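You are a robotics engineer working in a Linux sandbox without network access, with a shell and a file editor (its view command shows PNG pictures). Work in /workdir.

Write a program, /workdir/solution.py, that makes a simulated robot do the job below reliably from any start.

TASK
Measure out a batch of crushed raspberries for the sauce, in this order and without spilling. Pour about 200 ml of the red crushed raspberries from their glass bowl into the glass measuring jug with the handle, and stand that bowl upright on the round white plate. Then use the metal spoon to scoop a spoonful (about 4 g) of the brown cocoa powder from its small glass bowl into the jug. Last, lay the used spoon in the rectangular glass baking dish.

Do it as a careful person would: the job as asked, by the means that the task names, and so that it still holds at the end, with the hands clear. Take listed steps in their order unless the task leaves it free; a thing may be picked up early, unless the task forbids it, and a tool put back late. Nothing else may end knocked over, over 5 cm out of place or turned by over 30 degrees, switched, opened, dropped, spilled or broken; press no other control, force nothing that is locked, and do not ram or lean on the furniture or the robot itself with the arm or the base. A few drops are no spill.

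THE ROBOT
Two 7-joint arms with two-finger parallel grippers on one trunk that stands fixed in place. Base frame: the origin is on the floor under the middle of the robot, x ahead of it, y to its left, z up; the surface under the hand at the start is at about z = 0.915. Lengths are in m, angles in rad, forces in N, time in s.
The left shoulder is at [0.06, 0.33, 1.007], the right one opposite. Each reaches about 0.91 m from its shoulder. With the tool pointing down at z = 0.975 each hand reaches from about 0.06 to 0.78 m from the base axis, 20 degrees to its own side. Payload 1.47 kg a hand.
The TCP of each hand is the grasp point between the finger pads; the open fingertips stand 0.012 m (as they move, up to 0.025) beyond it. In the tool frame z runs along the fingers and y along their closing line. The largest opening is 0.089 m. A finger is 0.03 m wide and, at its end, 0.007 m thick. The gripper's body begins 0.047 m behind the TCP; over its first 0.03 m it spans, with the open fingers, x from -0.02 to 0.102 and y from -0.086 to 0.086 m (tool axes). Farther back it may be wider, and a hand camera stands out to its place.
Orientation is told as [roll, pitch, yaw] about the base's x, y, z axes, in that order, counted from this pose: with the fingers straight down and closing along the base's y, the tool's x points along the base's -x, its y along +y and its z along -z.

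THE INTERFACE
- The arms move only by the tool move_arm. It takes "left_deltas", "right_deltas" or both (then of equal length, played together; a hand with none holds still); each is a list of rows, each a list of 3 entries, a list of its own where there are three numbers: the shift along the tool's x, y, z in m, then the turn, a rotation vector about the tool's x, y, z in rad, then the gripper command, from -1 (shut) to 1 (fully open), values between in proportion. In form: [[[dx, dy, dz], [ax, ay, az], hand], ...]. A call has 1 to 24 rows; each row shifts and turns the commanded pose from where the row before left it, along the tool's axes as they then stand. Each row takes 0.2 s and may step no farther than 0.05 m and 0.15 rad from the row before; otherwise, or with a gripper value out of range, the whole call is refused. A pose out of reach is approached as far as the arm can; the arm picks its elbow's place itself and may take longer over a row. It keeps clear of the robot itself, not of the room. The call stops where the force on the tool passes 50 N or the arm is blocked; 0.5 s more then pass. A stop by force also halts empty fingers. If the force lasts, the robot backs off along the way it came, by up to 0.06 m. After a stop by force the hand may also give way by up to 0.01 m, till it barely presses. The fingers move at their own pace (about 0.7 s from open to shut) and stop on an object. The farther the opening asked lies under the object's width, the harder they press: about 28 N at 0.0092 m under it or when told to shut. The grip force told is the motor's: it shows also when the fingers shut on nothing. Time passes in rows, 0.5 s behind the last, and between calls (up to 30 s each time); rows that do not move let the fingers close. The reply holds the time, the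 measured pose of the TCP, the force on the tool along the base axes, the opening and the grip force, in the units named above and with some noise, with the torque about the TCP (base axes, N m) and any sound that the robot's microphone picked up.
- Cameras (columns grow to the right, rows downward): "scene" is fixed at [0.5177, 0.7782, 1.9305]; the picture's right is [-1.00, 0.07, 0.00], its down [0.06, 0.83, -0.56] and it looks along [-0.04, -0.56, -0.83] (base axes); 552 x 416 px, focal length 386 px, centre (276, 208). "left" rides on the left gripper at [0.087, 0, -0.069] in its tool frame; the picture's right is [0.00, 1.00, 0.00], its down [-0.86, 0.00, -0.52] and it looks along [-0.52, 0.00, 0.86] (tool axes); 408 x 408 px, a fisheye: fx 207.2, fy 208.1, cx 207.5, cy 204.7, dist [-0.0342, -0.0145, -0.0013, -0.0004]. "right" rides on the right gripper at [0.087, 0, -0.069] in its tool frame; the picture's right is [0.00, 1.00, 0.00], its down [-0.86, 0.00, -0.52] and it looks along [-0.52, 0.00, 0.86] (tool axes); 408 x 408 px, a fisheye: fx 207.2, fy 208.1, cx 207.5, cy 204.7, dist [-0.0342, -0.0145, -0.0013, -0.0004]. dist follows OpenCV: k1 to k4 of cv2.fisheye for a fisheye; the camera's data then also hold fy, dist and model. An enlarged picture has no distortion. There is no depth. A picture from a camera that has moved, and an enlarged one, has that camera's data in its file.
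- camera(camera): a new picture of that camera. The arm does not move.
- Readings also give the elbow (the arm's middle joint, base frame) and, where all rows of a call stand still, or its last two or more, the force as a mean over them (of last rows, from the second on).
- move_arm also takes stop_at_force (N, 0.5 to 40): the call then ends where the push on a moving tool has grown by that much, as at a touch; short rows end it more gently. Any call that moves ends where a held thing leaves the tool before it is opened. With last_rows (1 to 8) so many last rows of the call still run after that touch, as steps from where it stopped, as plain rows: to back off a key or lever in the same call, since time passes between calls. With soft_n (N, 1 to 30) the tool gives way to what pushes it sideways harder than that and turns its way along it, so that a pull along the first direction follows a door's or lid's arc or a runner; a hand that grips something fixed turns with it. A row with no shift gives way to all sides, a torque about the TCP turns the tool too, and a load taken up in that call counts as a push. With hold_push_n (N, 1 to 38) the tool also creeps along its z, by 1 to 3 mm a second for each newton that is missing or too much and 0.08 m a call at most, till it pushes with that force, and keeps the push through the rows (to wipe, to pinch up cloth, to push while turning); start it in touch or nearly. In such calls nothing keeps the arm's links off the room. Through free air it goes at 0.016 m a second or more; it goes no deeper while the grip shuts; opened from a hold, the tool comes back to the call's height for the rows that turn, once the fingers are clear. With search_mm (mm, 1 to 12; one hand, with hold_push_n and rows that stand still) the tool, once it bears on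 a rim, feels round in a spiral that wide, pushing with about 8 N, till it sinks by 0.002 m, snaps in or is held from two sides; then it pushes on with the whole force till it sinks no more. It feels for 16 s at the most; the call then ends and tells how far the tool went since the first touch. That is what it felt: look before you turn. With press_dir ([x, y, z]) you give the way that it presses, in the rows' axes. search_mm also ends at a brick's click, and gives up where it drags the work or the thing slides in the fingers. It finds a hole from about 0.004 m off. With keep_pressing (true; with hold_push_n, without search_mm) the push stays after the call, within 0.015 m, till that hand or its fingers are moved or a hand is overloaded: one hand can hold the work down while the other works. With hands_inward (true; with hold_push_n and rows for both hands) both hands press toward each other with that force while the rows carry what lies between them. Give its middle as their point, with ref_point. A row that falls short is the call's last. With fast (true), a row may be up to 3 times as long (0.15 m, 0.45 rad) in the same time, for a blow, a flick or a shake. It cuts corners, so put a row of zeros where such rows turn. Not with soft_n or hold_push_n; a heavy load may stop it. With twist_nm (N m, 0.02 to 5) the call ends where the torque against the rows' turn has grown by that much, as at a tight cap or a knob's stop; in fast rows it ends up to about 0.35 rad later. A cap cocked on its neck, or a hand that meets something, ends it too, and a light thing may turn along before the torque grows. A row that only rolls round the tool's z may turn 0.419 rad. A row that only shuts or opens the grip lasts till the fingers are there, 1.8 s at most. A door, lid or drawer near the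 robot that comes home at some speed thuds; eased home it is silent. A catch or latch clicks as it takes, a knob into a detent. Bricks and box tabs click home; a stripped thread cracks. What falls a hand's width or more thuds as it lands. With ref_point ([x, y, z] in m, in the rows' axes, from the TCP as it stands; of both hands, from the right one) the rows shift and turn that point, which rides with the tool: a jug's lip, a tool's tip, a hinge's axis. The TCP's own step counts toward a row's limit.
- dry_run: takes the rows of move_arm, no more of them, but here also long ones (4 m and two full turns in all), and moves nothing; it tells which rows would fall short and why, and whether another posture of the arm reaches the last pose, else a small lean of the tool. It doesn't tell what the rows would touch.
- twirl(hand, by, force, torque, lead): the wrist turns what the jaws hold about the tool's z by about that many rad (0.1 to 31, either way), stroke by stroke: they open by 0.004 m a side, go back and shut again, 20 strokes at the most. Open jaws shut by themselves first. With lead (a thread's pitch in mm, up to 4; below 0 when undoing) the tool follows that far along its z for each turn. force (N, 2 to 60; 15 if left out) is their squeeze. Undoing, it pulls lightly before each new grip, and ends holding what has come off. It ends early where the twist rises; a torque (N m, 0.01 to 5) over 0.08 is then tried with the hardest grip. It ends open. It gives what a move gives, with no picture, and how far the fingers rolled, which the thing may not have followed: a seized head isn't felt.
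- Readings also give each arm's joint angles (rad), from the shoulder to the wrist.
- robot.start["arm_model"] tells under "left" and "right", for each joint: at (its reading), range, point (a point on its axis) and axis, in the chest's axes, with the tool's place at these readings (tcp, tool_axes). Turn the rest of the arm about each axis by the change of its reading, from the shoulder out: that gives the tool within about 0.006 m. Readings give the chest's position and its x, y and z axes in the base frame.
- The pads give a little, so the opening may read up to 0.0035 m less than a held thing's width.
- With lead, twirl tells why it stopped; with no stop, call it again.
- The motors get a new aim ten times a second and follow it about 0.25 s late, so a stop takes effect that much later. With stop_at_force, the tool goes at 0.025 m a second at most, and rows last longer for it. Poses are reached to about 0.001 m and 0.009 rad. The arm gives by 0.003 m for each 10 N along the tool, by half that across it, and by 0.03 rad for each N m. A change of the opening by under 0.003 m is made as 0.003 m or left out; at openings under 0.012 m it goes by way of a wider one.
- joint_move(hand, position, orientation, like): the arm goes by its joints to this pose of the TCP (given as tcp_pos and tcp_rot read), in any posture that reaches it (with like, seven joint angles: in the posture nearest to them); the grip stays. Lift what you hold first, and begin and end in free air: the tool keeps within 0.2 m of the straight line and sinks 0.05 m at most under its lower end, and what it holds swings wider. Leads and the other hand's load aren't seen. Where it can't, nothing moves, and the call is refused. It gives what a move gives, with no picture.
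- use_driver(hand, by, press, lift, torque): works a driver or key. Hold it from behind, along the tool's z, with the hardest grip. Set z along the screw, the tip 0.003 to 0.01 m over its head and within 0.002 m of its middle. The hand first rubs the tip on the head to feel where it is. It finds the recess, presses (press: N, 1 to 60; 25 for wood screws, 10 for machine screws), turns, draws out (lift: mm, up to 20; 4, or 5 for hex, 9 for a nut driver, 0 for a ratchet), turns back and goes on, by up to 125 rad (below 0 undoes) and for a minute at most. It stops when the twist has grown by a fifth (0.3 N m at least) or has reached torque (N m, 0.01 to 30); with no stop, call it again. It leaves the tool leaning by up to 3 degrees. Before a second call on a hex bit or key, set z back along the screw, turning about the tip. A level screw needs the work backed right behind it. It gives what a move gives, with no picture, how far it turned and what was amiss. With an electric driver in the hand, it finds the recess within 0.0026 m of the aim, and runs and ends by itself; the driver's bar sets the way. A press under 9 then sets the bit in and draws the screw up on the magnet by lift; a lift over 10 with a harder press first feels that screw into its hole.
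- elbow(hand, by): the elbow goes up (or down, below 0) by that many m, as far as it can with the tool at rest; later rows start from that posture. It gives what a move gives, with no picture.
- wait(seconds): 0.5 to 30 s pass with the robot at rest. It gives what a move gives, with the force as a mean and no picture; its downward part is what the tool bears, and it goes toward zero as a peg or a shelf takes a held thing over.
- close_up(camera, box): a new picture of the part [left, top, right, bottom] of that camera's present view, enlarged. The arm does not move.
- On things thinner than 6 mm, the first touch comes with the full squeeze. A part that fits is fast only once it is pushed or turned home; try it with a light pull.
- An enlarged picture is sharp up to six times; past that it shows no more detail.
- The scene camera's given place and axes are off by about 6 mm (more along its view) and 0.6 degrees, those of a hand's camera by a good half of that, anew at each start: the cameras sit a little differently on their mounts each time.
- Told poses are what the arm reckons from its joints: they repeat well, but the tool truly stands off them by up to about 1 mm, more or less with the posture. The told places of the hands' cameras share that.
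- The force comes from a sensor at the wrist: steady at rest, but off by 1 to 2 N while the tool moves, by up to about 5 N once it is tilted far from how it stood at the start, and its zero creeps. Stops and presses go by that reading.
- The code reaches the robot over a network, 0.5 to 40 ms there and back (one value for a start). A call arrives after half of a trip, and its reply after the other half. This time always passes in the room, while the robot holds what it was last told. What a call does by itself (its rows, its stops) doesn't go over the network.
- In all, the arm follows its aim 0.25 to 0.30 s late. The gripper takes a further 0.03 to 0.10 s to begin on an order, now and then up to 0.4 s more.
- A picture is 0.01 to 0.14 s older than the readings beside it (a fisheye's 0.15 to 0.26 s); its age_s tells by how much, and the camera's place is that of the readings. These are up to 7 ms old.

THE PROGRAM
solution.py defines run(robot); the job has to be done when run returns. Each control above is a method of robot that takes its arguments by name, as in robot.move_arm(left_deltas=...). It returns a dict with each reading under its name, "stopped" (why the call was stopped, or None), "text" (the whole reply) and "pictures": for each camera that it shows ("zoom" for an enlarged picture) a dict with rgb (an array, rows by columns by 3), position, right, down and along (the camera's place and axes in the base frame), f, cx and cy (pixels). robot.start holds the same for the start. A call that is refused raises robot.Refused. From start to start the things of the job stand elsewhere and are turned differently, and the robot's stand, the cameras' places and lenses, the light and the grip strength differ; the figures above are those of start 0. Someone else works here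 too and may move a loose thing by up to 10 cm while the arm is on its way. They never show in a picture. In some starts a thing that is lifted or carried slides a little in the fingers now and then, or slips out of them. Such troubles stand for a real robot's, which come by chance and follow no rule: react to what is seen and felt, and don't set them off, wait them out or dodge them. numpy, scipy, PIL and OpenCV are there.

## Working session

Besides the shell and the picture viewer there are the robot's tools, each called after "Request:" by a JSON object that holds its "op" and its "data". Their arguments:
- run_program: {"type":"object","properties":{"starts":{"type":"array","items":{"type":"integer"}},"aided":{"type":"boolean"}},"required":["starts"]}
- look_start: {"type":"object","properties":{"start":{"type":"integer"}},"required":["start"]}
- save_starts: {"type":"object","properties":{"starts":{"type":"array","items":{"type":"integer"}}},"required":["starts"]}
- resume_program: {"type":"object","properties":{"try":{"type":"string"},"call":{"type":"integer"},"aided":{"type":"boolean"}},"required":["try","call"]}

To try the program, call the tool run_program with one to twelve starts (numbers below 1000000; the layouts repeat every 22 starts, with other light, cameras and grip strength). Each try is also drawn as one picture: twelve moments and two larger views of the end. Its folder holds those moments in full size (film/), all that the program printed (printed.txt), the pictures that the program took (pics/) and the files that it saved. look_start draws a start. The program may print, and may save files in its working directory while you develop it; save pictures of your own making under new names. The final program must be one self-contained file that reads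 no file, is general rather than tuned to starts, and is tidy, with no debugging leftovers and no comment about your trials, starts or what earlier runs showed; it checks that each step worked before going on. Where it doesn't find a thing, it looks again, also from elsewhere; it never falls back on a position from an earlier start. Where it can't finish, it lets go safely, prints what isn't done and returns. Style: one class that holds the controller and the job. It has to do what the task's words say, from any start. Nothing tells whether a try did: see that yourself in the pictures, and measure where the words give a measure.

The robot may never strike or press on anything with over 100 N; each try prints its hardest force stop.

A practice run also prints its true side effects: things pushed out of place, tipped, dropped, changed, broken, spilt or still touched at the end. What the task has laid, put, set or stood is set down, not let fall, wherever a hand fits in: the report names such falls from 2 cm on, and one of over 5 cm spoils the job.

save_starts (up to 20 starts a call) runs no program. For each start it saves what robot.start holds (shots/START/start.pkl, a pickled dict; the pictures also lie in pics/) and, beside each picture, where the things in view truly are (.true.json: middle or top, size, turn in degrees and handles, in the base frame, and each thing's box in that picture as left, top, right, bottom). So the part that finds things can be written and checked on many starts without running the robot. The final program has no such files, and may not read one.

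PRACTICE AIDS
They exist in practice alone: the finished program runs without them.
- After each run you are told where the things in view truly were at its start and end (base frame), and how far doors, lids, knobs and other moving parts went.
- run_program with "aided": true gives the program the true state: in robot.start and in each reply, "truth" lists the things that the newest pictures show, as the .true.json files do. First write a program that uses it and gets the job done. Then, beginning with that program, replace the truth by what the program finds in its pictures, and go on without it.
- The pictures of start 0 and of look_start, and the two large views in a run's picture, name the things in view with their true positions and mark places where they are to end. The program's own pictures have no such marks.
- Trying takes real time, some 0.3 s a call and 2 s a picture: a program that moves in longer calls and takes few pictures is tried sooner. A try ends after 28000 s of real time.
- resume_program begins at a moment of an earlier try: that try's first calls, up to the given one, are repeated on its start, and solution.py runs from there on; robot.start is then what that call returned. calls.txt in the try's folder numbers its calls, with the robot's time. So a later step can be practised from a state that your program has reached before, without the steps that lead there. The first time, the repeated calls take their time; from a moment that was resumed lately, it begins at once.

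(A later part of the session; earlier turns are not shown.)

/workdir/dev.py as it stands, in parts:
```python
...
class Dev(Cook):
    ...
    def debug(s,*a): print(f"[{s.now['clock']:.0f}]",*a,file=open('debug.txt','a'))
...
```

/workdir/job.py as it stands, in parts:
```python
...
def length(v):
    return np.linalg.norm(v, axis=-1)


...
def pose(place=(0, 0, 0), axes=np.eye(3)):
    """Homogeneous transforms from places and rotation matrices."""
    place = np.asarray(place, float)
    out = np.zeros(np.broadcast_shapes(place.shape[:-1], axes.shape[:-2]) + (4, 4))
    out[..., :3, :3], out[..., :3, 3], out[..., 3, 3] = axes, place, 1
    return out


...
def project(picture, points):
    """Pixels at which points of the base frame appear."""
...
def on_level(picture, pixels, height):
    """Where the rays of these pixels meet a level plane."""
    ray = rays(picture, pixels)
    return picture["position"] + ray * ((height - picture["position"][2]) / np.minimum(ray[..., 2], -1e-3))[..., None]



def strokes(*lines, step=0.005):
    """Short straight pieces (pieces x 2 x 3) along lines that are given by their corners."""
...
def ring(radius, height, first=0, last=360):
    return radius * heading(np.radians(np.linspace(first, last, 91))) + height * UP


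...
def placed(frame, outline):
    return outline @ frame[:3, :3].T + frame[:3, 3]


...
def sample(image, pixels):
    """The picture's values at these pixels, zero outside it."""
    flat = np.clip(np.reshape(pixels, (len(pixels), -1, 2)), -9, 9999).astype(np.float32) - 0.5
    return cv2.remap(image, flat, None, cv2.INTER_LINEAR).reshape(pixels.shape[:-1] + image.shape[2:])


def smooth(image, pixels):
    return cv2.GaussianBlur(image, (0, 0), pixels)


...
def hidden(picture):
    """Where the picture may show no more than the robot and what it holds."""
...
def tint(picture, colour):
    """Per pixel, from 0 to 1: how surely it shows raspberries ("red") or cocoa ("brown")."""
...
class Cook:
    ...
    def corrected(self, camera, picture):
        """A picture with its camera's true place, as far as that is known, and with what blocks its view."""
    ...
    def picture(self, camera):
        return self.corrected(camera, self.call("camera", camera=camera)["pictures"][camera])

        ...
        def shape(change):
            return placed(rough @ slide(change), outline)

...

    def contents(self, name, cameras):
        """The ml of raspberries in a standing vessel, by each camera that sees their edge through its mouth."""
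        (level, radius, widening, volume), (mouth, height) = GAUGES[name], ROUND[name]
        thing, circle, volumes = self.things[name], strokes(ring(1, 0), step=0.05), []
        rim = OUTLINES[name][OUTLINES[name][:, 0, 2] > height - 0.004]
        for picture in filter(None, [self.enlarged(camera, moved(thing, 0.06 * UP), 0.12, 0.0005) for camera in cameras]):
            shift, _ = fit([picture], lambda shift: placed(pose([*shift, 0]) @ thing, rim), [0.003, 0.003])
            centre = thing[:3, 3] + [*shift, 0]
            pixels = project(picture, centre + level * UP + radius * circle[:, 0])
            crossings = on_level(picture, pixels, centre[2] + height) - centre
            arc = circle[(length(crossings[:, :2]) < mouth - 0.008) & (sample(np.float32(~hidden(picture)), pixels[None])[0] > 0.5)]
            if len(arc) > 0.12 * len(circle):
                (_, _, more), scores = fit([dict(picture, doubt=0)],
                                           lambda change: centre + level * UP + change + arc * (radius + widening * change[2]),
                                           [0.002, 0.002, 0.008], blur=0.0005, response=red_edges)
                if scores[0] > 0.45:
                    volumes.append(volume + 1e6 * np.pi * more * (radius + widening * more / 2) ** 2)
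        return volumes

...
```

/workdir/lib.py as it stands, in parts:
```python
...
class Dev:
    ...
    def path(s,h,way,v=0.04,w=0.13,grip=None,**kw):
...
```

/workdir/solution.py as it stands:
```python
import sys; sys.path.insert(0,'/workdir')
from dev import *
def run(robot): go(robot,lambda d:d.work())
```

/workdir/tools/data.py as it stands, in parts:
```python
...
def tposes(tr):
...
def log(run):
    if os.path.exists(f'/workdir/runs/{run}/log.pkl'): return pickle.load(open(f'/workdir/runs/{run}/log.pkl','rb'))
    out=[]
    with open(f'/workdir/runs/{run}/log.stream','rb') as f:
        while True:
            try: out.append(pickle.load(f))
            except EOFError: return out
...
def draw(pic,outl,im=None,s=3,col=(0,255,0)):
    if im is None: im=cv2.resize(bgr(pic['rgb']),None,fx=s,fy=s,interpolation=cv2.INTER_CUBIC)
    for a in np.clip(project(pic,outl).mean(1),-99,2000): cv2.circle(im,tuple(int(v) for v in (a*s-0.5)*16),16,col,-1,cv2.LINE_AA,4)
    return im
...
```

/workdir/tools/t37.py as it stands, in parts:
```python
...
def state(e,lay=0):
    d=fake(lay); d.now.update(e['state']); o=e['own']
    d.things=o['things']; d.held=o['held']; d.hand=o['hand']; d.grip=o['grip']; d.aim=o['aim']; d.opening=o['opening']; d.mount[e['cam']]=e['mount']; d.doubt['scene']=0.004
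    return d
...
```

```bash
cd /workdir/tools; cat > t67.py <<'E'
from t37 import *
G=pickle.load(open('/workdir/view/ev.pkl','rb'))
for name in ('spoon','jug','dish'):
    print(name)
    rows=[]
    for g in G:
        if g['name']!=name: continue
        good=g['err']<(30 if name=='dish' else 15) and (name!='spoon' or abs(g['yaw'])<15)
        per=sorted([float(sc.min()) if vis.min()>0.35 else 0 for sc,vis in g['ev']]+[0,0],reverse=True)
        rows.append((good,g['run'],g['t'],g['score'],round(per[0],2),round(per[1],2),int(g['err']),g['held']))
    for r in sorted(rows,key=lambda r:r[3]+r[4]+r[5]):
        tot=r[3]+r[4]+r[5]
        if (r[0] and tot<1.9) or (not r[0] and tot>0.8): print('  ',round(tot,2),r)
E
python3 t67.py
```

```text
spoon
   0.83 (np.False_, '230', 166, 0.31, 0.52, 0, 578, None)
   1.03 (np.False_, '312', 325, 0.23, 0.52, 0.28, 393, None)
   1.14 (True, '316', 145, 0.59, 0.4, 0.15, 2, None)
   1.22 (True, '346', 83, 0.45, 0.52, 0.25, 5, None)
   1.3 (True, '221', 122, 0.6, 0.52, 0.18, 7, None)
   1.32 (True, '231', 42, 0.75, 0.36, 0.21, 3, None)
   1.34 (True, '220', 74, 0.38, 0.96, 0, 0, None)
   1.34 (True, '347', 157, 0.52, 0.51, 0.31, 7, None)
   1.35 (True, '316', 145, 0.47, 0.75, 0.13, 8, None)
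   1.37 (True, '230', 166, 0.8, 0.57, 0, 3, None)
   1.38 (True, '346', 58, 0.73, 0.36, 0.29, 7, None)
   1.4 (True, '313', 37, 0.36, 0.81, 0.23, 5, None)
   1.41 (True, '231', 157, 0.71, 0.7, 0, 4, None)
   1.57 (True, '346', 504, 0.84, 0.37, 0.36, 5, None)
   1.61 (True, '223', 222, 1.07, 0.54, 0, 3, None)
   1.64 (True, '220', 134, 1.31, 0.33, 0, 6, None)
   1.66 (True, '316', 247, 1.06, 0.6, 0, 6, None)
   1.7 (True, '336', 37, 0.56, 0.76, 0.38, 4, None)
   1.73 (True, '346', 37, 0.39, 0.77, 0.57, 1, None)
   1.81 (True, '221', 83, 1.09, 0.54, 0.18, 13, None)
   1.83 (np.False_, '221', 64, 0.74, 0.66, 0.43, 16, None)
   1.83 (True, '316', 201, 1.11, 0.62, 0.1, 3, None)
   1.86 (True, '341', 43, 1.05, 0.52, 0.29, 3, None)
   1.86 (True, '239', 126, 0.7, 0.86, 0.3, 3, None)
   1.87 (True, '343', 45, 0.94, 0.48, 0.45, 10, None)
   1.99 (np.False_, '230', 40, 0.8, 0.7, 0.49, 26, None)
   2.45 (np.False_, '347', 41, 1.21, 0.77, 0.47, 17, None)
jug
   0.84 (np.False_, '339', 116, 0.52, 0.32, 0, 611, 'bowl')
   0.89 (np.False_, '230', 40, 0.46, 0.3, 0.13, 942, None)
   0.94 (np.False_, '339', 106, 0.36, 0.58, 0, 234, 'bowl')
   0.94 (np.False_, '230', 40, 0.44, 0.34, 0.16, 1009, None)
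   1.06 (np.False_, '230', 40, 0.43, 0.44, 0.19, 1047, None)
   1.13 (np.False_, '339', 116, 0.4, 0.68, 0.05, 530, 'bowl')
   1.37 (np.False_, '339', 116, 0.75, 0.62, 0, 247, 'bowl')
   1.42 (True, '337', 74, 0.64, 0.78, 0, 1, 'bowl')
   1.47 (True, '339', 141, 0.53, 0.65, 0.29, 2, 'bowl')
   1.75 (True, '339', 81, 0.72, 0.62, 0.41, 1, 'bowl')
   1.75 (True, '336', 96, 0.95, 0.8, 0, 3, 'bowl')
   2.4 (np.False_, '230', 40, 0.96, 0.92, 0.52, 17, None)
dish
   0.65 (True, '222', 132, 0.65, 0, 0, 4, 'spoon')
   0.85 (np.False_, '341', 43, 0.29, 0.35, 0.21, 941, None)
   0.93 (np.False_, '312', 64, 0.51, 0.23, 0.19, 785, None)
   0.94 (np.False_, '220', 47, 0.48, 0.39, 0.07, 853, None)
   0.94 (np.False_, '341', 43, 0.44, 0.37, 0.13, 894, None)
   0.95 (np.False_, '222', 41, 0.38, 0.33, 0.24, 824, None)
   0.96 (np.False_, '222', 132, 0.33, 0.63, 0, 741, 'spoon')
   0.97 (np.False_, '310', 37, 0.32, 0.4, 0.25, 824, None)
   0.98 (np.False_, '223', 37, 0.52, 0.37, 0.09, 738, None)
   1.07 (np.False_, '310', 37, 0.45, 0.42, 0.2, 745, None)
   1.09 (np.False_, '312', 64, 0.76, 0.33, 0, 61, None)
   1.1 (np.False_, '312', 64, 0.72, 0.38, 0, 41, None)
   1.11 (np.False_, '333', 37, 0.57, 0.41, 0.13, 719, None)
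   1.16 (np.False_, '225', 40, 0.54, 0.31, 0.31, 871, None)
   1.17 (np.False_, '316', 39, 0.57, 0.37, 0.23, 899, None)
   1.24 (np.False_, '222', 41, 0.62, 0.42, 0.2, 748, None)
   1.27 (np.False_, '228', 43, 0.67, 0.39, 0.21, 895, None)
   1.3 (np.False_, '231', 42, 0.65, 0.41, 0.24, 872, None)
   1.32 (np.False_, '344', 40, 0.68, 0.42, 0.22, 791, None)
   1.43 (True, '222', 111, 0.52, 0.55, 0.36, 4, 'spoon')
   1.44 (np.False_, '312', 64, 0.79, 0.65, 0, 30, None)
   1.44 (True, '225', 125, 0.64, 0.48, 0.32, 3, 'spoon')
   1.48 (np.False_, '312', 40, 0.79, 0.36, 0.33, 53, None)
   1.5 (True, '337', 338, 0.48, 0.61, 0.41, 2, 'spoon')
   1.5 (np.False_, '312', 91, 0.87, 0.36, 0.27, 65, None)
   1.5 (True, '222', 145, 0.77, 0.48, 0.25, 5, 'spoon')
   1.6 (True, '344', 233, 0.72, 0.46, 0.42, 4, 'spoon')
   1.63 (True, '347', 223, 0.68, 0.72, 0.23, 3, 'spoon')
   1.74 (True, '316', 372, 0.65, 0.72, 0.37, 6, 'spoon')
   1.84 (True, '228', 193, 0.67, 0.66, 0.51, 3, 'spoon')
   1.89 (True, '336', 332, 0.79, 0.72, 0.38, 5, 'spoon')
```

```bash
cd /workdir; grep -h "contents\|poured" runs/03[47]_*/debug.txt | awk '{printf "%s ", $0; if ($2=="poured") print ""}' | sed 's/  */ /g; s/contents //g' ; grep -l "contents bowl \[31\|contents bowl \[32" runs/*/debug.txt
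```

```text
[62] bowl [346.] kept inf [91] jug [132.] kept 197.0 [99] jug [199.] kept 146.0 [103] poured 197 fill 342 kept 146 
[62] bowl [363.] kept inf [90] jug [108. 125.] kept 216.0 [98] jug [185. 192.] kept 160.0 [106] jug [211. 217.] kept 147.0 [110] poured 209 fill 356 kept 147 
[115] bowl [339.] kept inf [142] jug [ 88. 155.] kept 180.0 [150] jug [182. 211.] kept 143.0 [154] poured 196 fill 339 kept 143 
[84] bowl [331.] kept inf [112] jug [175.] kept 179.0 [120] jug [194.] kept 134.0 [125] poured 201 fill 335 kept 134 
[60] bowl [346.] kept inf [95] jug [120.] kept 200.0 [103] jug [191.] kept 138.0 [108] poured 199 fill 337 kept 138 
[91] bowl [339.] kept inf [121] jug [130.] kept 167.0 [129] jug [187.] kept 140.0 [134] poured 196 fill 336 kept 140 
[63] bowl [327.] kept inf [91] jug [163. 157.] kept 163.0 [99] jug [213. 203.] kept 123.0 [104] poured 204 fill 327 kept 123 
[55] bowl [350.] kept inf [83] jug [152. 131.] kept 206.0 [91] jug [214. 211.] kept 150.0 [96] poured 203 fill 353 kept 150 
[83] bowl [338.] kept inf [111] jug [] kept 180.0 [119] jug [] kept 136.0 [123] poured 202 fill 338 kept 136 
[58] bowl [342.] kept inf [89] jug [] kept 189.0 [97] jug [] kept 145.0 [102] poured 197 fill 342 kept 145 
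[62] bowl [350.] kept inf [64] bowl [312.] kept inf [94] jug [170.] kept 153.0 [102] jug [221.] kept 118.0 [107] poured 202 fill 320 kept 118 
[58] bowl [343.] kept inf [89] jug [137.] kept 199.0 [97] jug [185.] kept 144.0 [101] poured 194 fill 339 kept 144 
[64] bowl [352.] kept inf [94] jug [138. 129.] kept 199.0 [102] jug [190. 211.] kept 145.0 [106] poured 199 fill 345 kept 145 
[63] bowl [337.] kept inf [96] jug [153. 152.] kept 173.0 [104] jug [205. 204.] kept 136.0 [109] poured 199 fill 335 kept 136 
[55] bowl [353.] kept inf [84] jug [135.] kept 198.0 [92] jug [193.] kept 150.0 [97] poured 197 fill 347 kept 150 
[60] bowl [332.] kept inf [93] jug [165.] kept 186.0 [101] jug [211.] kept 135.0 [106] poured 204 fill 338 kept 135 
runs/037_start331/debug.txt
runs/037_start341/debug.txt
```

```bash
cd /workdir; cat runs/027_start199/solution.py; ls -d runs/02[4-9]*; cat runs/027_start199/printed.txt | tail -20; ls runs/027_start199
```

```text
import sys; sys.path.insert(0,'/workdir')
from dev import *
def run(robot): go(robot,job)
POUR=True
def dump(d):
    ROUND['jug2']=(0.1,0.115); d.things['jug2']=J=d.things['jug']
    d.things['jug']=pose(d.vacated[0].mean(0)-0.02*UP)
    direction,lip=POURS.T
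    st=Stage(d.pouring_pose(direction[:,None],lip[:,None],np.array([0,18,36,54,70,85,100])),1.2*(np.pi-abs(lip))**2,('jug',),True)
    i=d.bring(None,lambda:st); d.carry(st.ways[i],spin=0.2,speed=0.08); d.call('wait',seconds=20)
def job(d):
    d.keep=lambda tag: tag[:1] in 'LNB' or tag=='ex_bowl'
    d.survey()
    d.debug(*[d.err(k) for k in d.things])
    d.hold_for("bowl",[d.pouring],[d.standing])
    if POUR:
        direction,lip=POURS[d.bring("jug",d.pouring,[d.standing])]
        other=HANDS[d.hand=='left']; J=d.things['jug'][:3,3]
        def pics(tag):
            d.tag=tag
            for c in (other,'scene'): d.enlarged(c,J+0.07*UP,0.12,0.0001)
        pics('L0')
        last=0; k=layout_of(d)%3
        for tilt in (30,46+k,(52,55,58)[k]):
            d.carry(d.pouring_pose(direction,lip,np.linspace(last,tilt,2+(tilt-last)//6)[1:]),spin=0.3 if tilt==30 else 0.1,speed=0.08); last=tilt
            if tilt>30: d.call('wait',seconds=6); pics(f'L{tilt}'); d.debug(tilt,d.true3('bowl'))
        d.carry(d.pouring_pose(direction,lip,np.linspace(last,0,8)[1:]),spin=0.4,speed=0.1); d.look_in_hand()
    J=d.things['jug']; dump(d)
    if POUR:
        d.things['jug']=J; d.things.pop('jug2'); d.park(d.hand); J=J[:3,3]; pics('Lend')
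        for a,el in ((0,85),(-150,55),(-30,55),(90,55)):
            e=np.radians(el)
            if d.eye(other,J+0.05*UP+0.3*(np.cos(e)*heading(np.radians(a))+np.sin(e)*UP),J+0.06*UP) is not None:
                d.tag='N'; d.enlarged(other,J+0.07*UP,0.12,0.0001)
runs/024_start121
runs/024_start122
runs/024_start123
runs/024_start124
runs/024_start125
runs/024_start126
runs/024_start127
runs/024_start128
runs/024_start129
runs/024_start130
runs/024_start142
runs/025_start132
runs/025_start133
runs/025_start136
runs/025_start137
runs/025_start164
runs/026_start0
runs/026_start8
runs/027_start198
runs/027_start199
runs/027_start200
runs/027_start201
runs/027_start202
runs/027_start203
runs/027_start204
runs/027_start205
runs/027_start206
runs/028_start199
runs/028_start200
runs/028_start201
runs/028_start202
runs/028_start203
runs/028_start204
runs/028_start205
runs/028_start206
runs/029_start206
calls.txt
debug.txt
film
film.png
log.pkl
pics
printed.txt
solution.py
```

```bash
cd /workdir/tools; cat > t68.py <<'E'
from t37 import *
ims=[]
for n in (341,331,333,345):
    L=log(f'037_start{n}')
    for e in L:
        if e['tag']=='Lbowl':
            d=state(e); p=d.corrected(e['cam'],e['pic']); T=tposes(e['truth'])['bowl']
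            level,radius,w,v=GAUGES['bowl']
            im=draw(p,placed(T,strokes(ring(radius,level))),s=600/p['rgb'].shape[0]); im=draw(p,placed(T,OUTLINES['bowl']),im,s=600/p['rgb'].shape[0],col=(255,0,0))
            print(n,e['cam'],e['kind'],p['rgb'].shape,(e['own']['things']['bowl']-T)[:3,3],p['position']-T[:3,3])
            ims.append(cv2.resize(im,(600,600))); break
cv2.imwrite('/workdir/view/a.png',np.vstack([np.hstack(ims[:2]),np.hstack(ims[2:4])]))
E
python3 t68.py
```

```text
341 right right (408, 408, 3) [-0.0036  0.004   0.    ] [-0.0974  0.1231  0.2018]
331 left left (408, 408, 3) [0.0005 0.0029 0.    ] [-0.145   0.0601  0.2055]
333 left left (408, 408, 3) [-0.0013  0.0005  0.    ] [0.1366 0.0651 0.198 ]
345 left left (408, 408, 3) [-0.0026 -0.0032  0.    ] [0.134  0.0582 0.1994]
```

View /workdir/view/a.png

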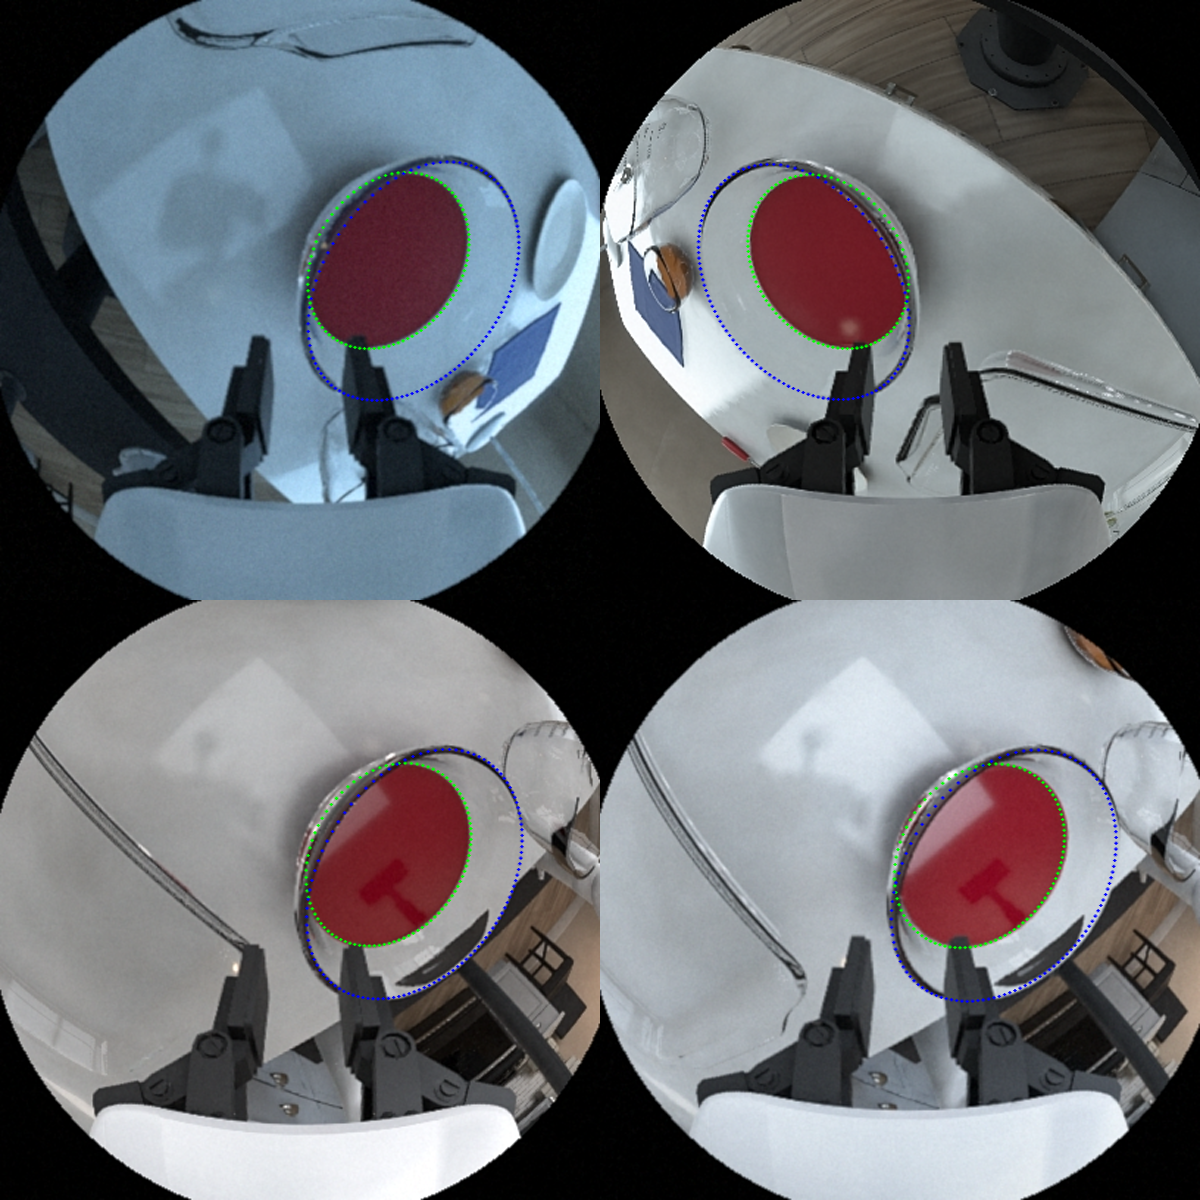

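```bash
cd /workdir/tools; cat > t69.py <<'E'
# collect level pictures
from t37 import *
import re
G=[]
for run in sorted(glob.glob('/workdir/runs/03[1-7]_*')):
    if not os.path.exists(run+'/log.stream'): continue
    L=log(run.split('/')[-1])
    txt=open(run+'/debug.txt').read()
    kept={int(t):float(k) for t,k in re.findall(r'\[(\d+)\]   contents jug .*kept ([\d.]+)',txt)}
    for e in L:
        if e['tag'] in('Lbowl','Ljug') and 'own' in e:
            d=state(e); p=d.corrected(e['cam'],e['pic']); name=e['tag'][1:]
            k=[v for t,v in kept.items() if abs(t-e['state']['clock'])<2]
            if name=='jug' and not k: continue
            G.append(dict(run=run[-12:],name=name,pic=p,kind=e['kind'],cam=e['cam'],thing=e['own']['things'][name],true=348-(k[0] if name=='jug' else 0),T=tposes(e['truth']).get(name)))
pickle.dump(G,open('/workdir/view/lv.pkl','wb')); print(len(G),collections.Counter((g['name'],g['kind'],g['cam']=='scene') for g in G))
E
python3 t69.py
cat > t70.py <<'E'
from t37 import *
G=pickle.load(open('/workdir/view/lv.pkl','rb'))
def prep(g):
    p=dict(g['pic']); name=g['name']; thing=g['thing']
    if g['kind']=='zoom':
        sc=length(thing[:3,3]+0.06*UP-p['position'])/p['f']/0.0005
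        if sc<1: p['rgb']=cv2.resize(p['rgb'],None,fx=sc,fy=sc,interpolation=cv2.INTER_AREA); p.update({k:p[k]*sc for k in('f','fy','cx','cy') if k in p})
    (level, radius, widening, volume), (mouth, height) = GAUGES[name], ROUND[name]
    circle=strokes(ring(1, 0), step=0.05); rim = OUTLINES[name][OUTLINES[name][:, 0, 2] > height - 0.004]
    shift, _ = fit([p], lambda shift: placed(pose([*shift, 0]) @ thing, rim), [0.003, 0.003])
    centre = thing[:3, 3] + [*shift, 0]
    pixels = project(p, centre + level * UP + radius * circle[:, 0])
    crossings = on_level(p, pixels, centre[2] + height) - centre
    arc = circle[(length(crossings[:, :2]) < mouth - 0.008) & (sample(np.float32(~hidden(p)), pixels[None])[0] > 0.5)]
    return p,centre,arc,len(arc)/len(circle)
def measure(p,name,centre,arc,response,spread=[0.002,0.002,0.008]):
    (level, radius, widening, volume)=GAUGES[name]
    (_, _, more), scores = fit([dict(p, doubt=0)],lambda change: centre + level * UP + change + arc * (radius + widening * change[2]),spread, blur=0.0005, response=response)
    return volume + 1e6 * np.pi * more * (radius + widening * more / 2) ** 2,scores[0]
def lin(gamma):
    def r(p,px,n):
        k=f'lin{gamma}'
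        if k not in p:
            rgb=(smooth(p['rgb'].astype(np.float32),0.6)/255)**gamma; red=tint(p,'red')
            pale=np.median(rgb[rgb.mean(2)>=np.quantile(rgb.mean(2),0.75)],0); rgb=rgb/pale
            d=rgb[...,0]-rgb[...,1]; p[k]=np.clip(d/max(np.median(d[red>0.8]) if (red>0.8).any() else 1,1e-3),0,1.3)*(cv2.dilate(red,np.ones((5,5)))>0.3)
            p[k]=p[k].astype(np.float32)
        return np.abs(sample(p[k],px+n)-sample(p[k],px-n))
    return r
if __name__=='__main__':
  R=collections.defaultdict(list)
  for g in G:
    p,centre,arc,share=prep(g)
    if share<0.12: continue
    tint(p,'red')
    out=[measure(p,g['name'],centre,arc,r) for r in (red_edges,lin(1),lin(2.2))]
    R[g['name'],g['cam']=='scene'].append([g['run'],share]+[v-g['true'] for v,s in out]+[s for v,s in out])
  for k,v in R.items():
    a=np.array([r[1:] for r in v]); ok=a[:,4]>0.45
    print(k,len(a),ok.sum(),'mean',a[ok,1:4].mean(0).round(1),'sd',a[ok,1:4].std(0).round(1),'max',np.abs(a[ok,1:4]-np.median(a[ok,1:4],0)).max(0).round(),'scores',np.quantile(a[ok,4:],[0.05,0.5],axis=0).round(2).tolist())
  pickle.dump(dict(R),open('/workdir/view/lvr.pkl','wb'))
E
time python3 t70.py
```

```text
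116 Counter({('jug', 'zoom', False): 44, ('jug', 'zoom', True): 44, ('bowl', 'right', False): 15, ('bowl', 'left', False): 13})
('bowl', False) 28 28 mean [-3.9 -1.  32.2] sd [9.9 6.6 5.8] max [32. 16. 16.] scores [[0.78, 0.39, 0.47], [0.83, 0.42, 0.5]]
('jug', False) 21 21 mean [-7.  -3.9  2.3] sd [15.4 14.  30.1] max [ 49.  48. 121.] scores [[0.6, 0.32, 0.33], [0.69, 0.43, 0.38]]
('jug', True) 35 35 mean [-4.3 -3.2  4.8] sd [24.7 27.7 36.9] max [ 76.  97. 123.] scores [[0.47, 0.3, 0.31], [0.61, 0.4, 0.4]]
real	0m7.553s
user	0m7.654s
sys	0m0.076s
```

```bash
cd /workdir/tools; cat > t71.py <<'E'
from t70 import *
def green(p,px,n):
    if 'gr' not in p:
        rgb=smooth(p['rgb'].astype(np.float32),0.6); red=tint(p,'red')
        l=np.log(rgb+30); p['gr']=(l[...,0]-l[...,1]).astype(np.float32); p['near']=cv2.dilate(red,np.ones((5,5)))
    return np.abs(sample(p['gr'],px+n)-sample(p['gr'],px-n))*sample(p['near'],px)
def simple(p,px,n):
    if 'si' not in p:
        rgb=smooth(p['rgb'].astype(np.float32),0.6); red=tint(p,'red')
        d=rgb[...,0]-rgb[...,1]; p['si']=d/max(np.ptp(d[cv2.dilate(red,np.ones((7,7)))>0.5]),1); p['near']=cv2.dilate(red,np.ones((5,5)))
    return np.abs(sample(p['si'],px+n)-sample(p['si'],px-n))*sample(p['near'],px)
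def gonly(p,px,n):
    if 'go' not in p:
        rgb=smooth(p['rgb'].astype(np.float32),0.6); red=tint(p,'red')
        p['go']=rgb[...,1]/np.quantile(rgb[...,1],0.8); p['near']=cv2.dilate(red,np.ones((5,5)))
    return np.abs(sample(p['go'],px+n)-sample(p['go'],px-n))*sample(p['near'],px)
R=collections.defaultdict(list)
for g in G:
    p,centre,arc,share=prep(g)
    if share<0.12: continue
    tint(p,'red'); name=g['name']
    ok=measure(p,name,centre,arc,red_edges)[1]>0.45
    if not ok: continue
    height=ROUND[name][1]; rim = OUTLINES[name][OUTLINES[name][:, 0, 2] > height - 0.004]
    shift, _ = fit([dict(p,doubt=0.001)], lambda shift: placed(pose(shift) @ pose(centre,g['thing'][:3,:3]), rim), [0.001, 0.001,0.002],blur=0.001)
    for cn,c in (('xy',centre),('xyz',centre+shift)):
      for sp in (0.002,0.0005):
        for rn,r in (('old',red_edges),('lin',lin(1)),('log',green),('simple',simple),('g',gonly)):
            R[name,g['cam']=='scene',cn,sp,rn].append(measure(p,name,c,arc,r,[sp,sp,0.008])[0]-g['true'])
for k,v in sorted(R.items()):
    v=np.array(v); print(k,len(v),'median',np.median(v).round(1),'sd',v.std().round(1),'mad',(1.48*np.median(abs(v-np.median(v)))).round(1),'max',abs(v-np.median(v)).max().round())
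E
time python3 t71.py
```

```text
('bowl', False, 'xy', 0.0005, 'g') 28 median 2.0 sd 8.1 mad 7.9 max 21.0
('bowl', False, 'xy', 0.0005, 'lin') 28 median -2.2 sd 8.7 mad 9.0 max 19.0
('bowl', False, 'xy', 0.0005, 'log') 28 median -13.2 sd 8.8 mad 8.4 max 19.0
('bowl', False, 'xy', 0.0005, 'old') 28 median -4.2 sd 9.4 mad 8.7 max 25.0
('bowl', False, 'xy', 0.0005, 'simple') 28 median -1.3 sd 8.7 mad 8.4 max 18.0
('bowl', False, 'xy', 0.002, 'g') 28 median 2.6 sd 6.2 mad 7.1 max 16.0
('bowl', False, 'xy', 0.002, 'lin') 28 median -0.8 sd 6.6 mad 5.9 max 16.0
('bowl', False, 'xy', 0.002, 'log') 28 median -11.1 sd 7.3 mad 6.7 max 16.0
('bowl', False, 'xy', 0.002, 'old') 28 median -3.4 sd 9.9 mad 7.6 max 32.0
('bowl', False, 'xy', 0.002, 'simple') 28 median -1.2 sd 6.8 mad 7.0 max 15.0
('bowl', False, 'xyz', 0.0005, 'g') 28 median -5.1 sd 5.2 mad 5.7 max 12.0
('bowl', False, 'xyz', 0.0005, 'lin') 28 median -8.3 sd 6.8 mad 7.8 max 14.0
('bowl', False, 'xyz', 0.0005, 'log') 28 median -18.8 sd 7.0 mad 6.6 max 14.0
('bowl', False, 'xyz', 0.0005, 'old') 28 median -11.7 sd 8.1 mad 7.2 max 23.0
('bowl', False, 'xyz', 0.0005, 'simple') 28 median -8.8 sd 6.6 mad 6.8 max 13.0
('bowl', False, 'xyz', 0.002, 'g') 28 median -3.1 sd 6.1 mad 8.0 max 14.0
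('bowl', False, 'xyz', 0.002, 'lin') 28 median -8.9 sd 6.4 mad 8.4 max 13.0
('bowl', False, 'xyz', 0.002, 'log') 28 median -20.6 sd 7.8 mad 11.2 max 15.0
('bowl', False, 'xyz', 0.002, 'old') 28 median -8.8 sd 10.8 mad 8.5 max 36.0
('bowl', False, 'xyz', 0.002, 'simple') 28 median -8.5 sd 6.8 mad 8.3 max 13.0
('jug', False, 'xy', 0.0005, 'g') 21 median -4.8 sd 14.0 mad 10.0 max 47.0
('jug', False, 'xy', 0.0005, 'lin') 21 median -5.8 sd 14.0 mad 9.5 max 48.0
('jug', False, 'xy', 0.0005, 'log') 21 median -9.6 sd 14.3 mad 9.4 max 49.0
('jug', False, 'xy', 0.0005, 'old') 21 median -8.9 sd 14.2 mad 11.8 max 50.0
('jug', False, 'xy', 0.0005, 'simple') 21 median -6.9 sd 14.1 mad 9.7 max 49.0
('jug', False, 'xy', 0.002, 'g') 21 median -6.2 sd 14.0 mad 9.3 max 48.0
('jug', False, 'xy', 0.002, 'lin') 21 median -7.1 sd 14.0 mad 7.4 max 48.0
('jug', False, 'xy', 0.002, 'log') 21 median -11.0 sd 14.3 mad 8.1 max 49.0
('jug', False, 'xy', 0.002, 'old') 21 median -10.6 sd 15.4 mad 11.9 max 49.0
('jug', False, 'xy', 0.002, 'simple') 21 median -7.1 sd 13.8 mad 9.4 max 48.0
('jug', False, 'xyz', 0.0005, 'g') 21 median -0.8 sd 16.0 mad 15.0 max 42.0
('jug', False, 'xyz', 0.0005, 'lin') 21 median -1.7 sd 15.9 mad 14.0 max 45.0
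('jug', False, 'xyz', 0.0005, 'log') 21 median -5.7 sd 16.1 mad 14.6 max 44.0
('jug', False, 'xyz', 0.0005, 'old') 21 median -5.5 sd 15.8 mad 16.2 max 46.0
('jug', False, 'xyz', 0.0005, 'simple') 21 median -2.8 sd 16.0 mad 14.8 max 44.0
('jug', False, 'xyz', 0.002, 'g') 21 median -5.3 sd 15.1 mad 16.2 max 47.0
('jug', False, 'xyz', 0.002, 'lin') 21 median -4.4 sd 15.2 mad 13.8 max 45.0
('jug', False, 'xyz', 0.002, 'log') 21 median -8.7 sd 15.6 mad 14.7 max 47.0
('jug', False, 'xyz', 0.002, 'old') 21 median -10.5 sd 15.9 mad 12.8 max 48.0
('jug', False, 'xyz', 0.002, 'simple') 21 median -5.4 sd 15.1 mad 14.5 max 46.0
('jug', True, 'xy', 0.0005, 'g') 35 median 4.4 sd 19.2 mad 14.3 max 44.0
('jug', True, 'xy', 0.0005, 'lin') 35 median 4.2 sd 34.5 mad 14.4 max 119.0
('jug', True, 'xy', 0.0005, 'log') 35 median 2.0 sd 18.9 mad 14.3 max 42.0
('jug', True, 'xy', 0.0005, 'old') 35 median 1.6 sd 30.4 mad 17.3 max 121.0
('jug', True, 'xy', 0.0005, 'simple') 35 median 3.8 sd 26.2 mad 14.4 max 106.0
('jug', True, 'xy', 0.002, 'g') 35 median -1.1 sd 19.2 mad 17.1 max 40.0
('jug', True, 'xy', 0.002, 'lin') 35 median -2.6 sd 27.7 mad 19.6 max 97.0
('jug', True, 'xy', 0.002, 'log') 35 median -5.7 sd 19.1 mad 17.8 max 40.0
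('jug', True, 'xy', 0.002, 'old') 35 median -4.1 sd 24.7 mad 24.1 max 76.0
('jug', True, 'xy', 0.002, 'simple') 35 median -2.2 sd 25.1 mad 17.5 max 97.0
('jug', True, 'xyz', 0.0005, 'g') 35 median 2.6 sd 19.2 mad 16.7 max 51.0
('jug', True, 'xyz', 0.0005, 'lin') 35 median -0.1 sd 28.5 mad 17.4 max 105.0
('jug', True, 'xyz', 0.0005, 'log') 35 median -2.6 sd 18.8 mad 16.1 max 50.0
('jug', True, 'xyz', 0.0005, 'old') 35 median 0.4 sd 19.3 mad 18.1 max 45.0
('jug', True, 'xyz', 0.0005, 'simple') 35 median -0.1 sd 26.1 mad 17.2 max 103.0
('jug', True, 'xyz', 0.002, 'g') 35 median -2.4 sd 19.3 mad 20.5 max 47.0
('jug', True, 'xyz', 0.002, 'lin') 35 median -5.5 sd 25.4 mad 20.5 max 95.0
('jug', True, 'xyz', 0.002, 'log') 35 median -7.5 sd 19.1 mad 20.5 max 49.0
('jug', True, 'xyz', 0.002, 'old') 35 median -7.2 sd 21.8 mad 22.4 max 49.0
('jug', True, 'xyz', 0.002, 'simple') 35 median -3.7 sd 25.4 mad 19.5 max 97.0
real	0m20.056s
user	0m20.156s
sys	0m0.080s
```

```bash
cd /workdir/tools; cat > t72.py <<'E'
from t70 import *
def new(picture, pixels, normals):
    green = smooth(picture["rgb"][..., 1].astype(np.float32), 0.6)
    step = np.abs(sample(green, pixels + normals) - sample(green, pixels - normals)) / np.quantile(green, 0.8)
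    return step * sample(cv2.dilate(tint(picture, "red"), np.ones((5, 5))), pixels)
rows=[]
for g in G:
    p,centre,arc,share=prep(g)
    if share<0.12: continue
    name=g['name']; o=measure(p,name,centre,arc,red_edges); n=measure(p,name,centre,arc,new)
    rows.append((name,g['cam']=='scene',round(n[1],2),round(o[1],2),round(share,2),round(n[0]-g['true']),round(g['true']),g['run']))
for r in sorted(rows): print(r)
E
python3 t72.py | sed 's/np.float64//g' | awk 'NR<=4 || NR>26'
```

```text
('bowl', False, (0.21), (0.75), 0.49, -1, 348, '033_start288')
('bowl', False, (0.23), (0.77), 0.52, 9, 348, '034_start310')
('bowl', False, (0.34), (0.8), 0.48, -2, 348, '034_start318')
('bowl', False, (0.37), (0.81), 0.5, -1, 348, '033_start289')
('bowl', False, (0.52), (0.84), 0.48, -13, 348, '037_start331')
('bowl', False, (0.54), (0.84), 0.5, 1, 348, '037_start342')
('jug', False, (0.27), (0.64), 0.37, -8, 132, '034_start310')
('jug', False, (0.29), (0.58), 0.32, 9, 198, '037_start333')
('jug', False, (0.29), (0.72), 0.4, -25, 185, '037_start331')
('jug', False, (0.3), (0.69), 0.37, 5, 188, '034_start310')
('jug', False, (0.3), (0.7), 0.31, -8, 151, '034_start308')
('jug', False, (0.3), (0.72), 0.37, -10, 150, '033_start288')
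('jug', False, (0.31), (0.6), 0.33, -1, 198, '037_start345')
('jug', False, (0.31), (0.71), 0.4, -19, 225, '037_start331')
('jug', False, (0.31), (0.73), 0.32, -4, 142, '037_start333')
('jug', False, (0.32), (0.66), 0.32, -14, 150, '033_start286')
('jug', False, (0.32), (0.67), 0.39, -6, 149, '037_start343')
('jug', False, (0.32), (0.67), 0.41, 0, 144, '033_start287')
('jug', False, (0.32), (0.7), 0.33, -12, 150, '037_start345')
('jug', False, (0.33), (0.63), 0.39, -6, 203, '037_start343')
('jug', False, (0.33), (0.74), 0.37, 15, 201, '034_start310')
('jug', False, (0.34), (0.72), 0.31, 3, 202, '034_start308')
('jug', False, (0.35), (0.67), 0.18, -7, 212, '037_start344')
('jug', False, (0.37), (0.66), 0.15, 8, 205, '034_start312')
('jug', False, (0.37), (0.67), 0.18, -20, 175, '037_start344')
('jug', False, (0.37), (0.7), 0.15, -8, 168, '034_start312')
('jug', False, (0.4), (0.73), 0.33, 42, 151, '033_start289')
('jug', True, (0.15), (0.59), 0.28, 6, 203, '037_start343')
('jug', True, (0.22), (0.61), 0.39, 2, 210, '034_start316')
('jug', True, (0.23), (0.53), 0.32, 37, 150, '033_start291')
('jug', True, (0.24), (0.62), 0.37, -6, 148, '034_start316')
('jug', True, (0.26), (0.54), 0.28, -6, 149, '037_start343')
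('jug', True, (0.27), (0.48), 0.42, 39, 165, '033_start293')
('jug', True, (0.28), (0.54), 0.13, 20, 144, '033_start287')
('jug', True, (0.28), (0.58), 0.43, -3, 230, '037_start341')
('jug', True, (0.28), (0.62), 0.43, -14, 195, '037_start341')
('jug', True, (0.29), (0.52), 0.2, 19, 198, '037_start333')
('jug', True, (0.3), (0.57), 0.4, -19, 185, '037_start331')
('jug', True, (0.3), (0.61), 0.44, -18, 175, '037_start344')
('jug', True, (0.31), (0.51), 0.27, 24, 145, '033_start296')
('jug', True, (0.31), (0.58), 0.25, 4, 150, '033_start295')
('jug', True, (0.34), (0.52), 0.19, -20, 132, '034_start310')
('jug', True, (0.34), (0.58), 0.33, -10, 149, '037_start342')
('jug', True, (0.35), (0.46), 0.2, 27, 151, '033_start289')
('jug', True, (0.35), (0.61), 0.33, -12, 208, '034_start318')
('jug', True, (0.35), (0.63), 0.33, -39, 181, '034_start318')
('jug', True, (0.35), (0.65), 0.17, 10, 142, '037_start333')
('jug', True, (0.35), (0.65), 0.4, -6, 225, '037_start331')
('jug', True, (0.35), (0.67), 0.44, -3, 212, '037_start344')
('jug', True, (0.37), (0.57), 0.3, -10, 214, '034_start313')
('jug', True, (0.38), (0.7), 0.38, 31, 162, '033_start294')
('jug', True, (0.39), (0.57), 0.19, -1, 188, '034_start310')
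('jug', True, (0.4), (0.46), 0.14, -35, 168, '034_start312')
('jug', True, (0.4), (0.64), 0.3, 4, 169, '034_start313')
('jug', True, (0.41), (0.66), 0.33, -12, 204, '037_start342')
('jug', True, (0.41), (0.69), 0.35, 9, 162, '037_start347')
('jug', True, (0.42), (0.65), 0.14, -19, 205, '034_start312')
('jug', True, (0.42), (0.65), 0.35, 4, 213, '037_start347')
('jug', True, (0.42), (0.7), 0.31, 39, 157, '033_start292')
('jug', True, (0.46), (0.66), 0.18, -2, 150, '033_start288')
('jug', True, (0.47), (0.68), 0.19, 14, 201, '034_start310')
('jug', True, (0.5), (0.65), 0.23, 17, 181, '033_start297')
```

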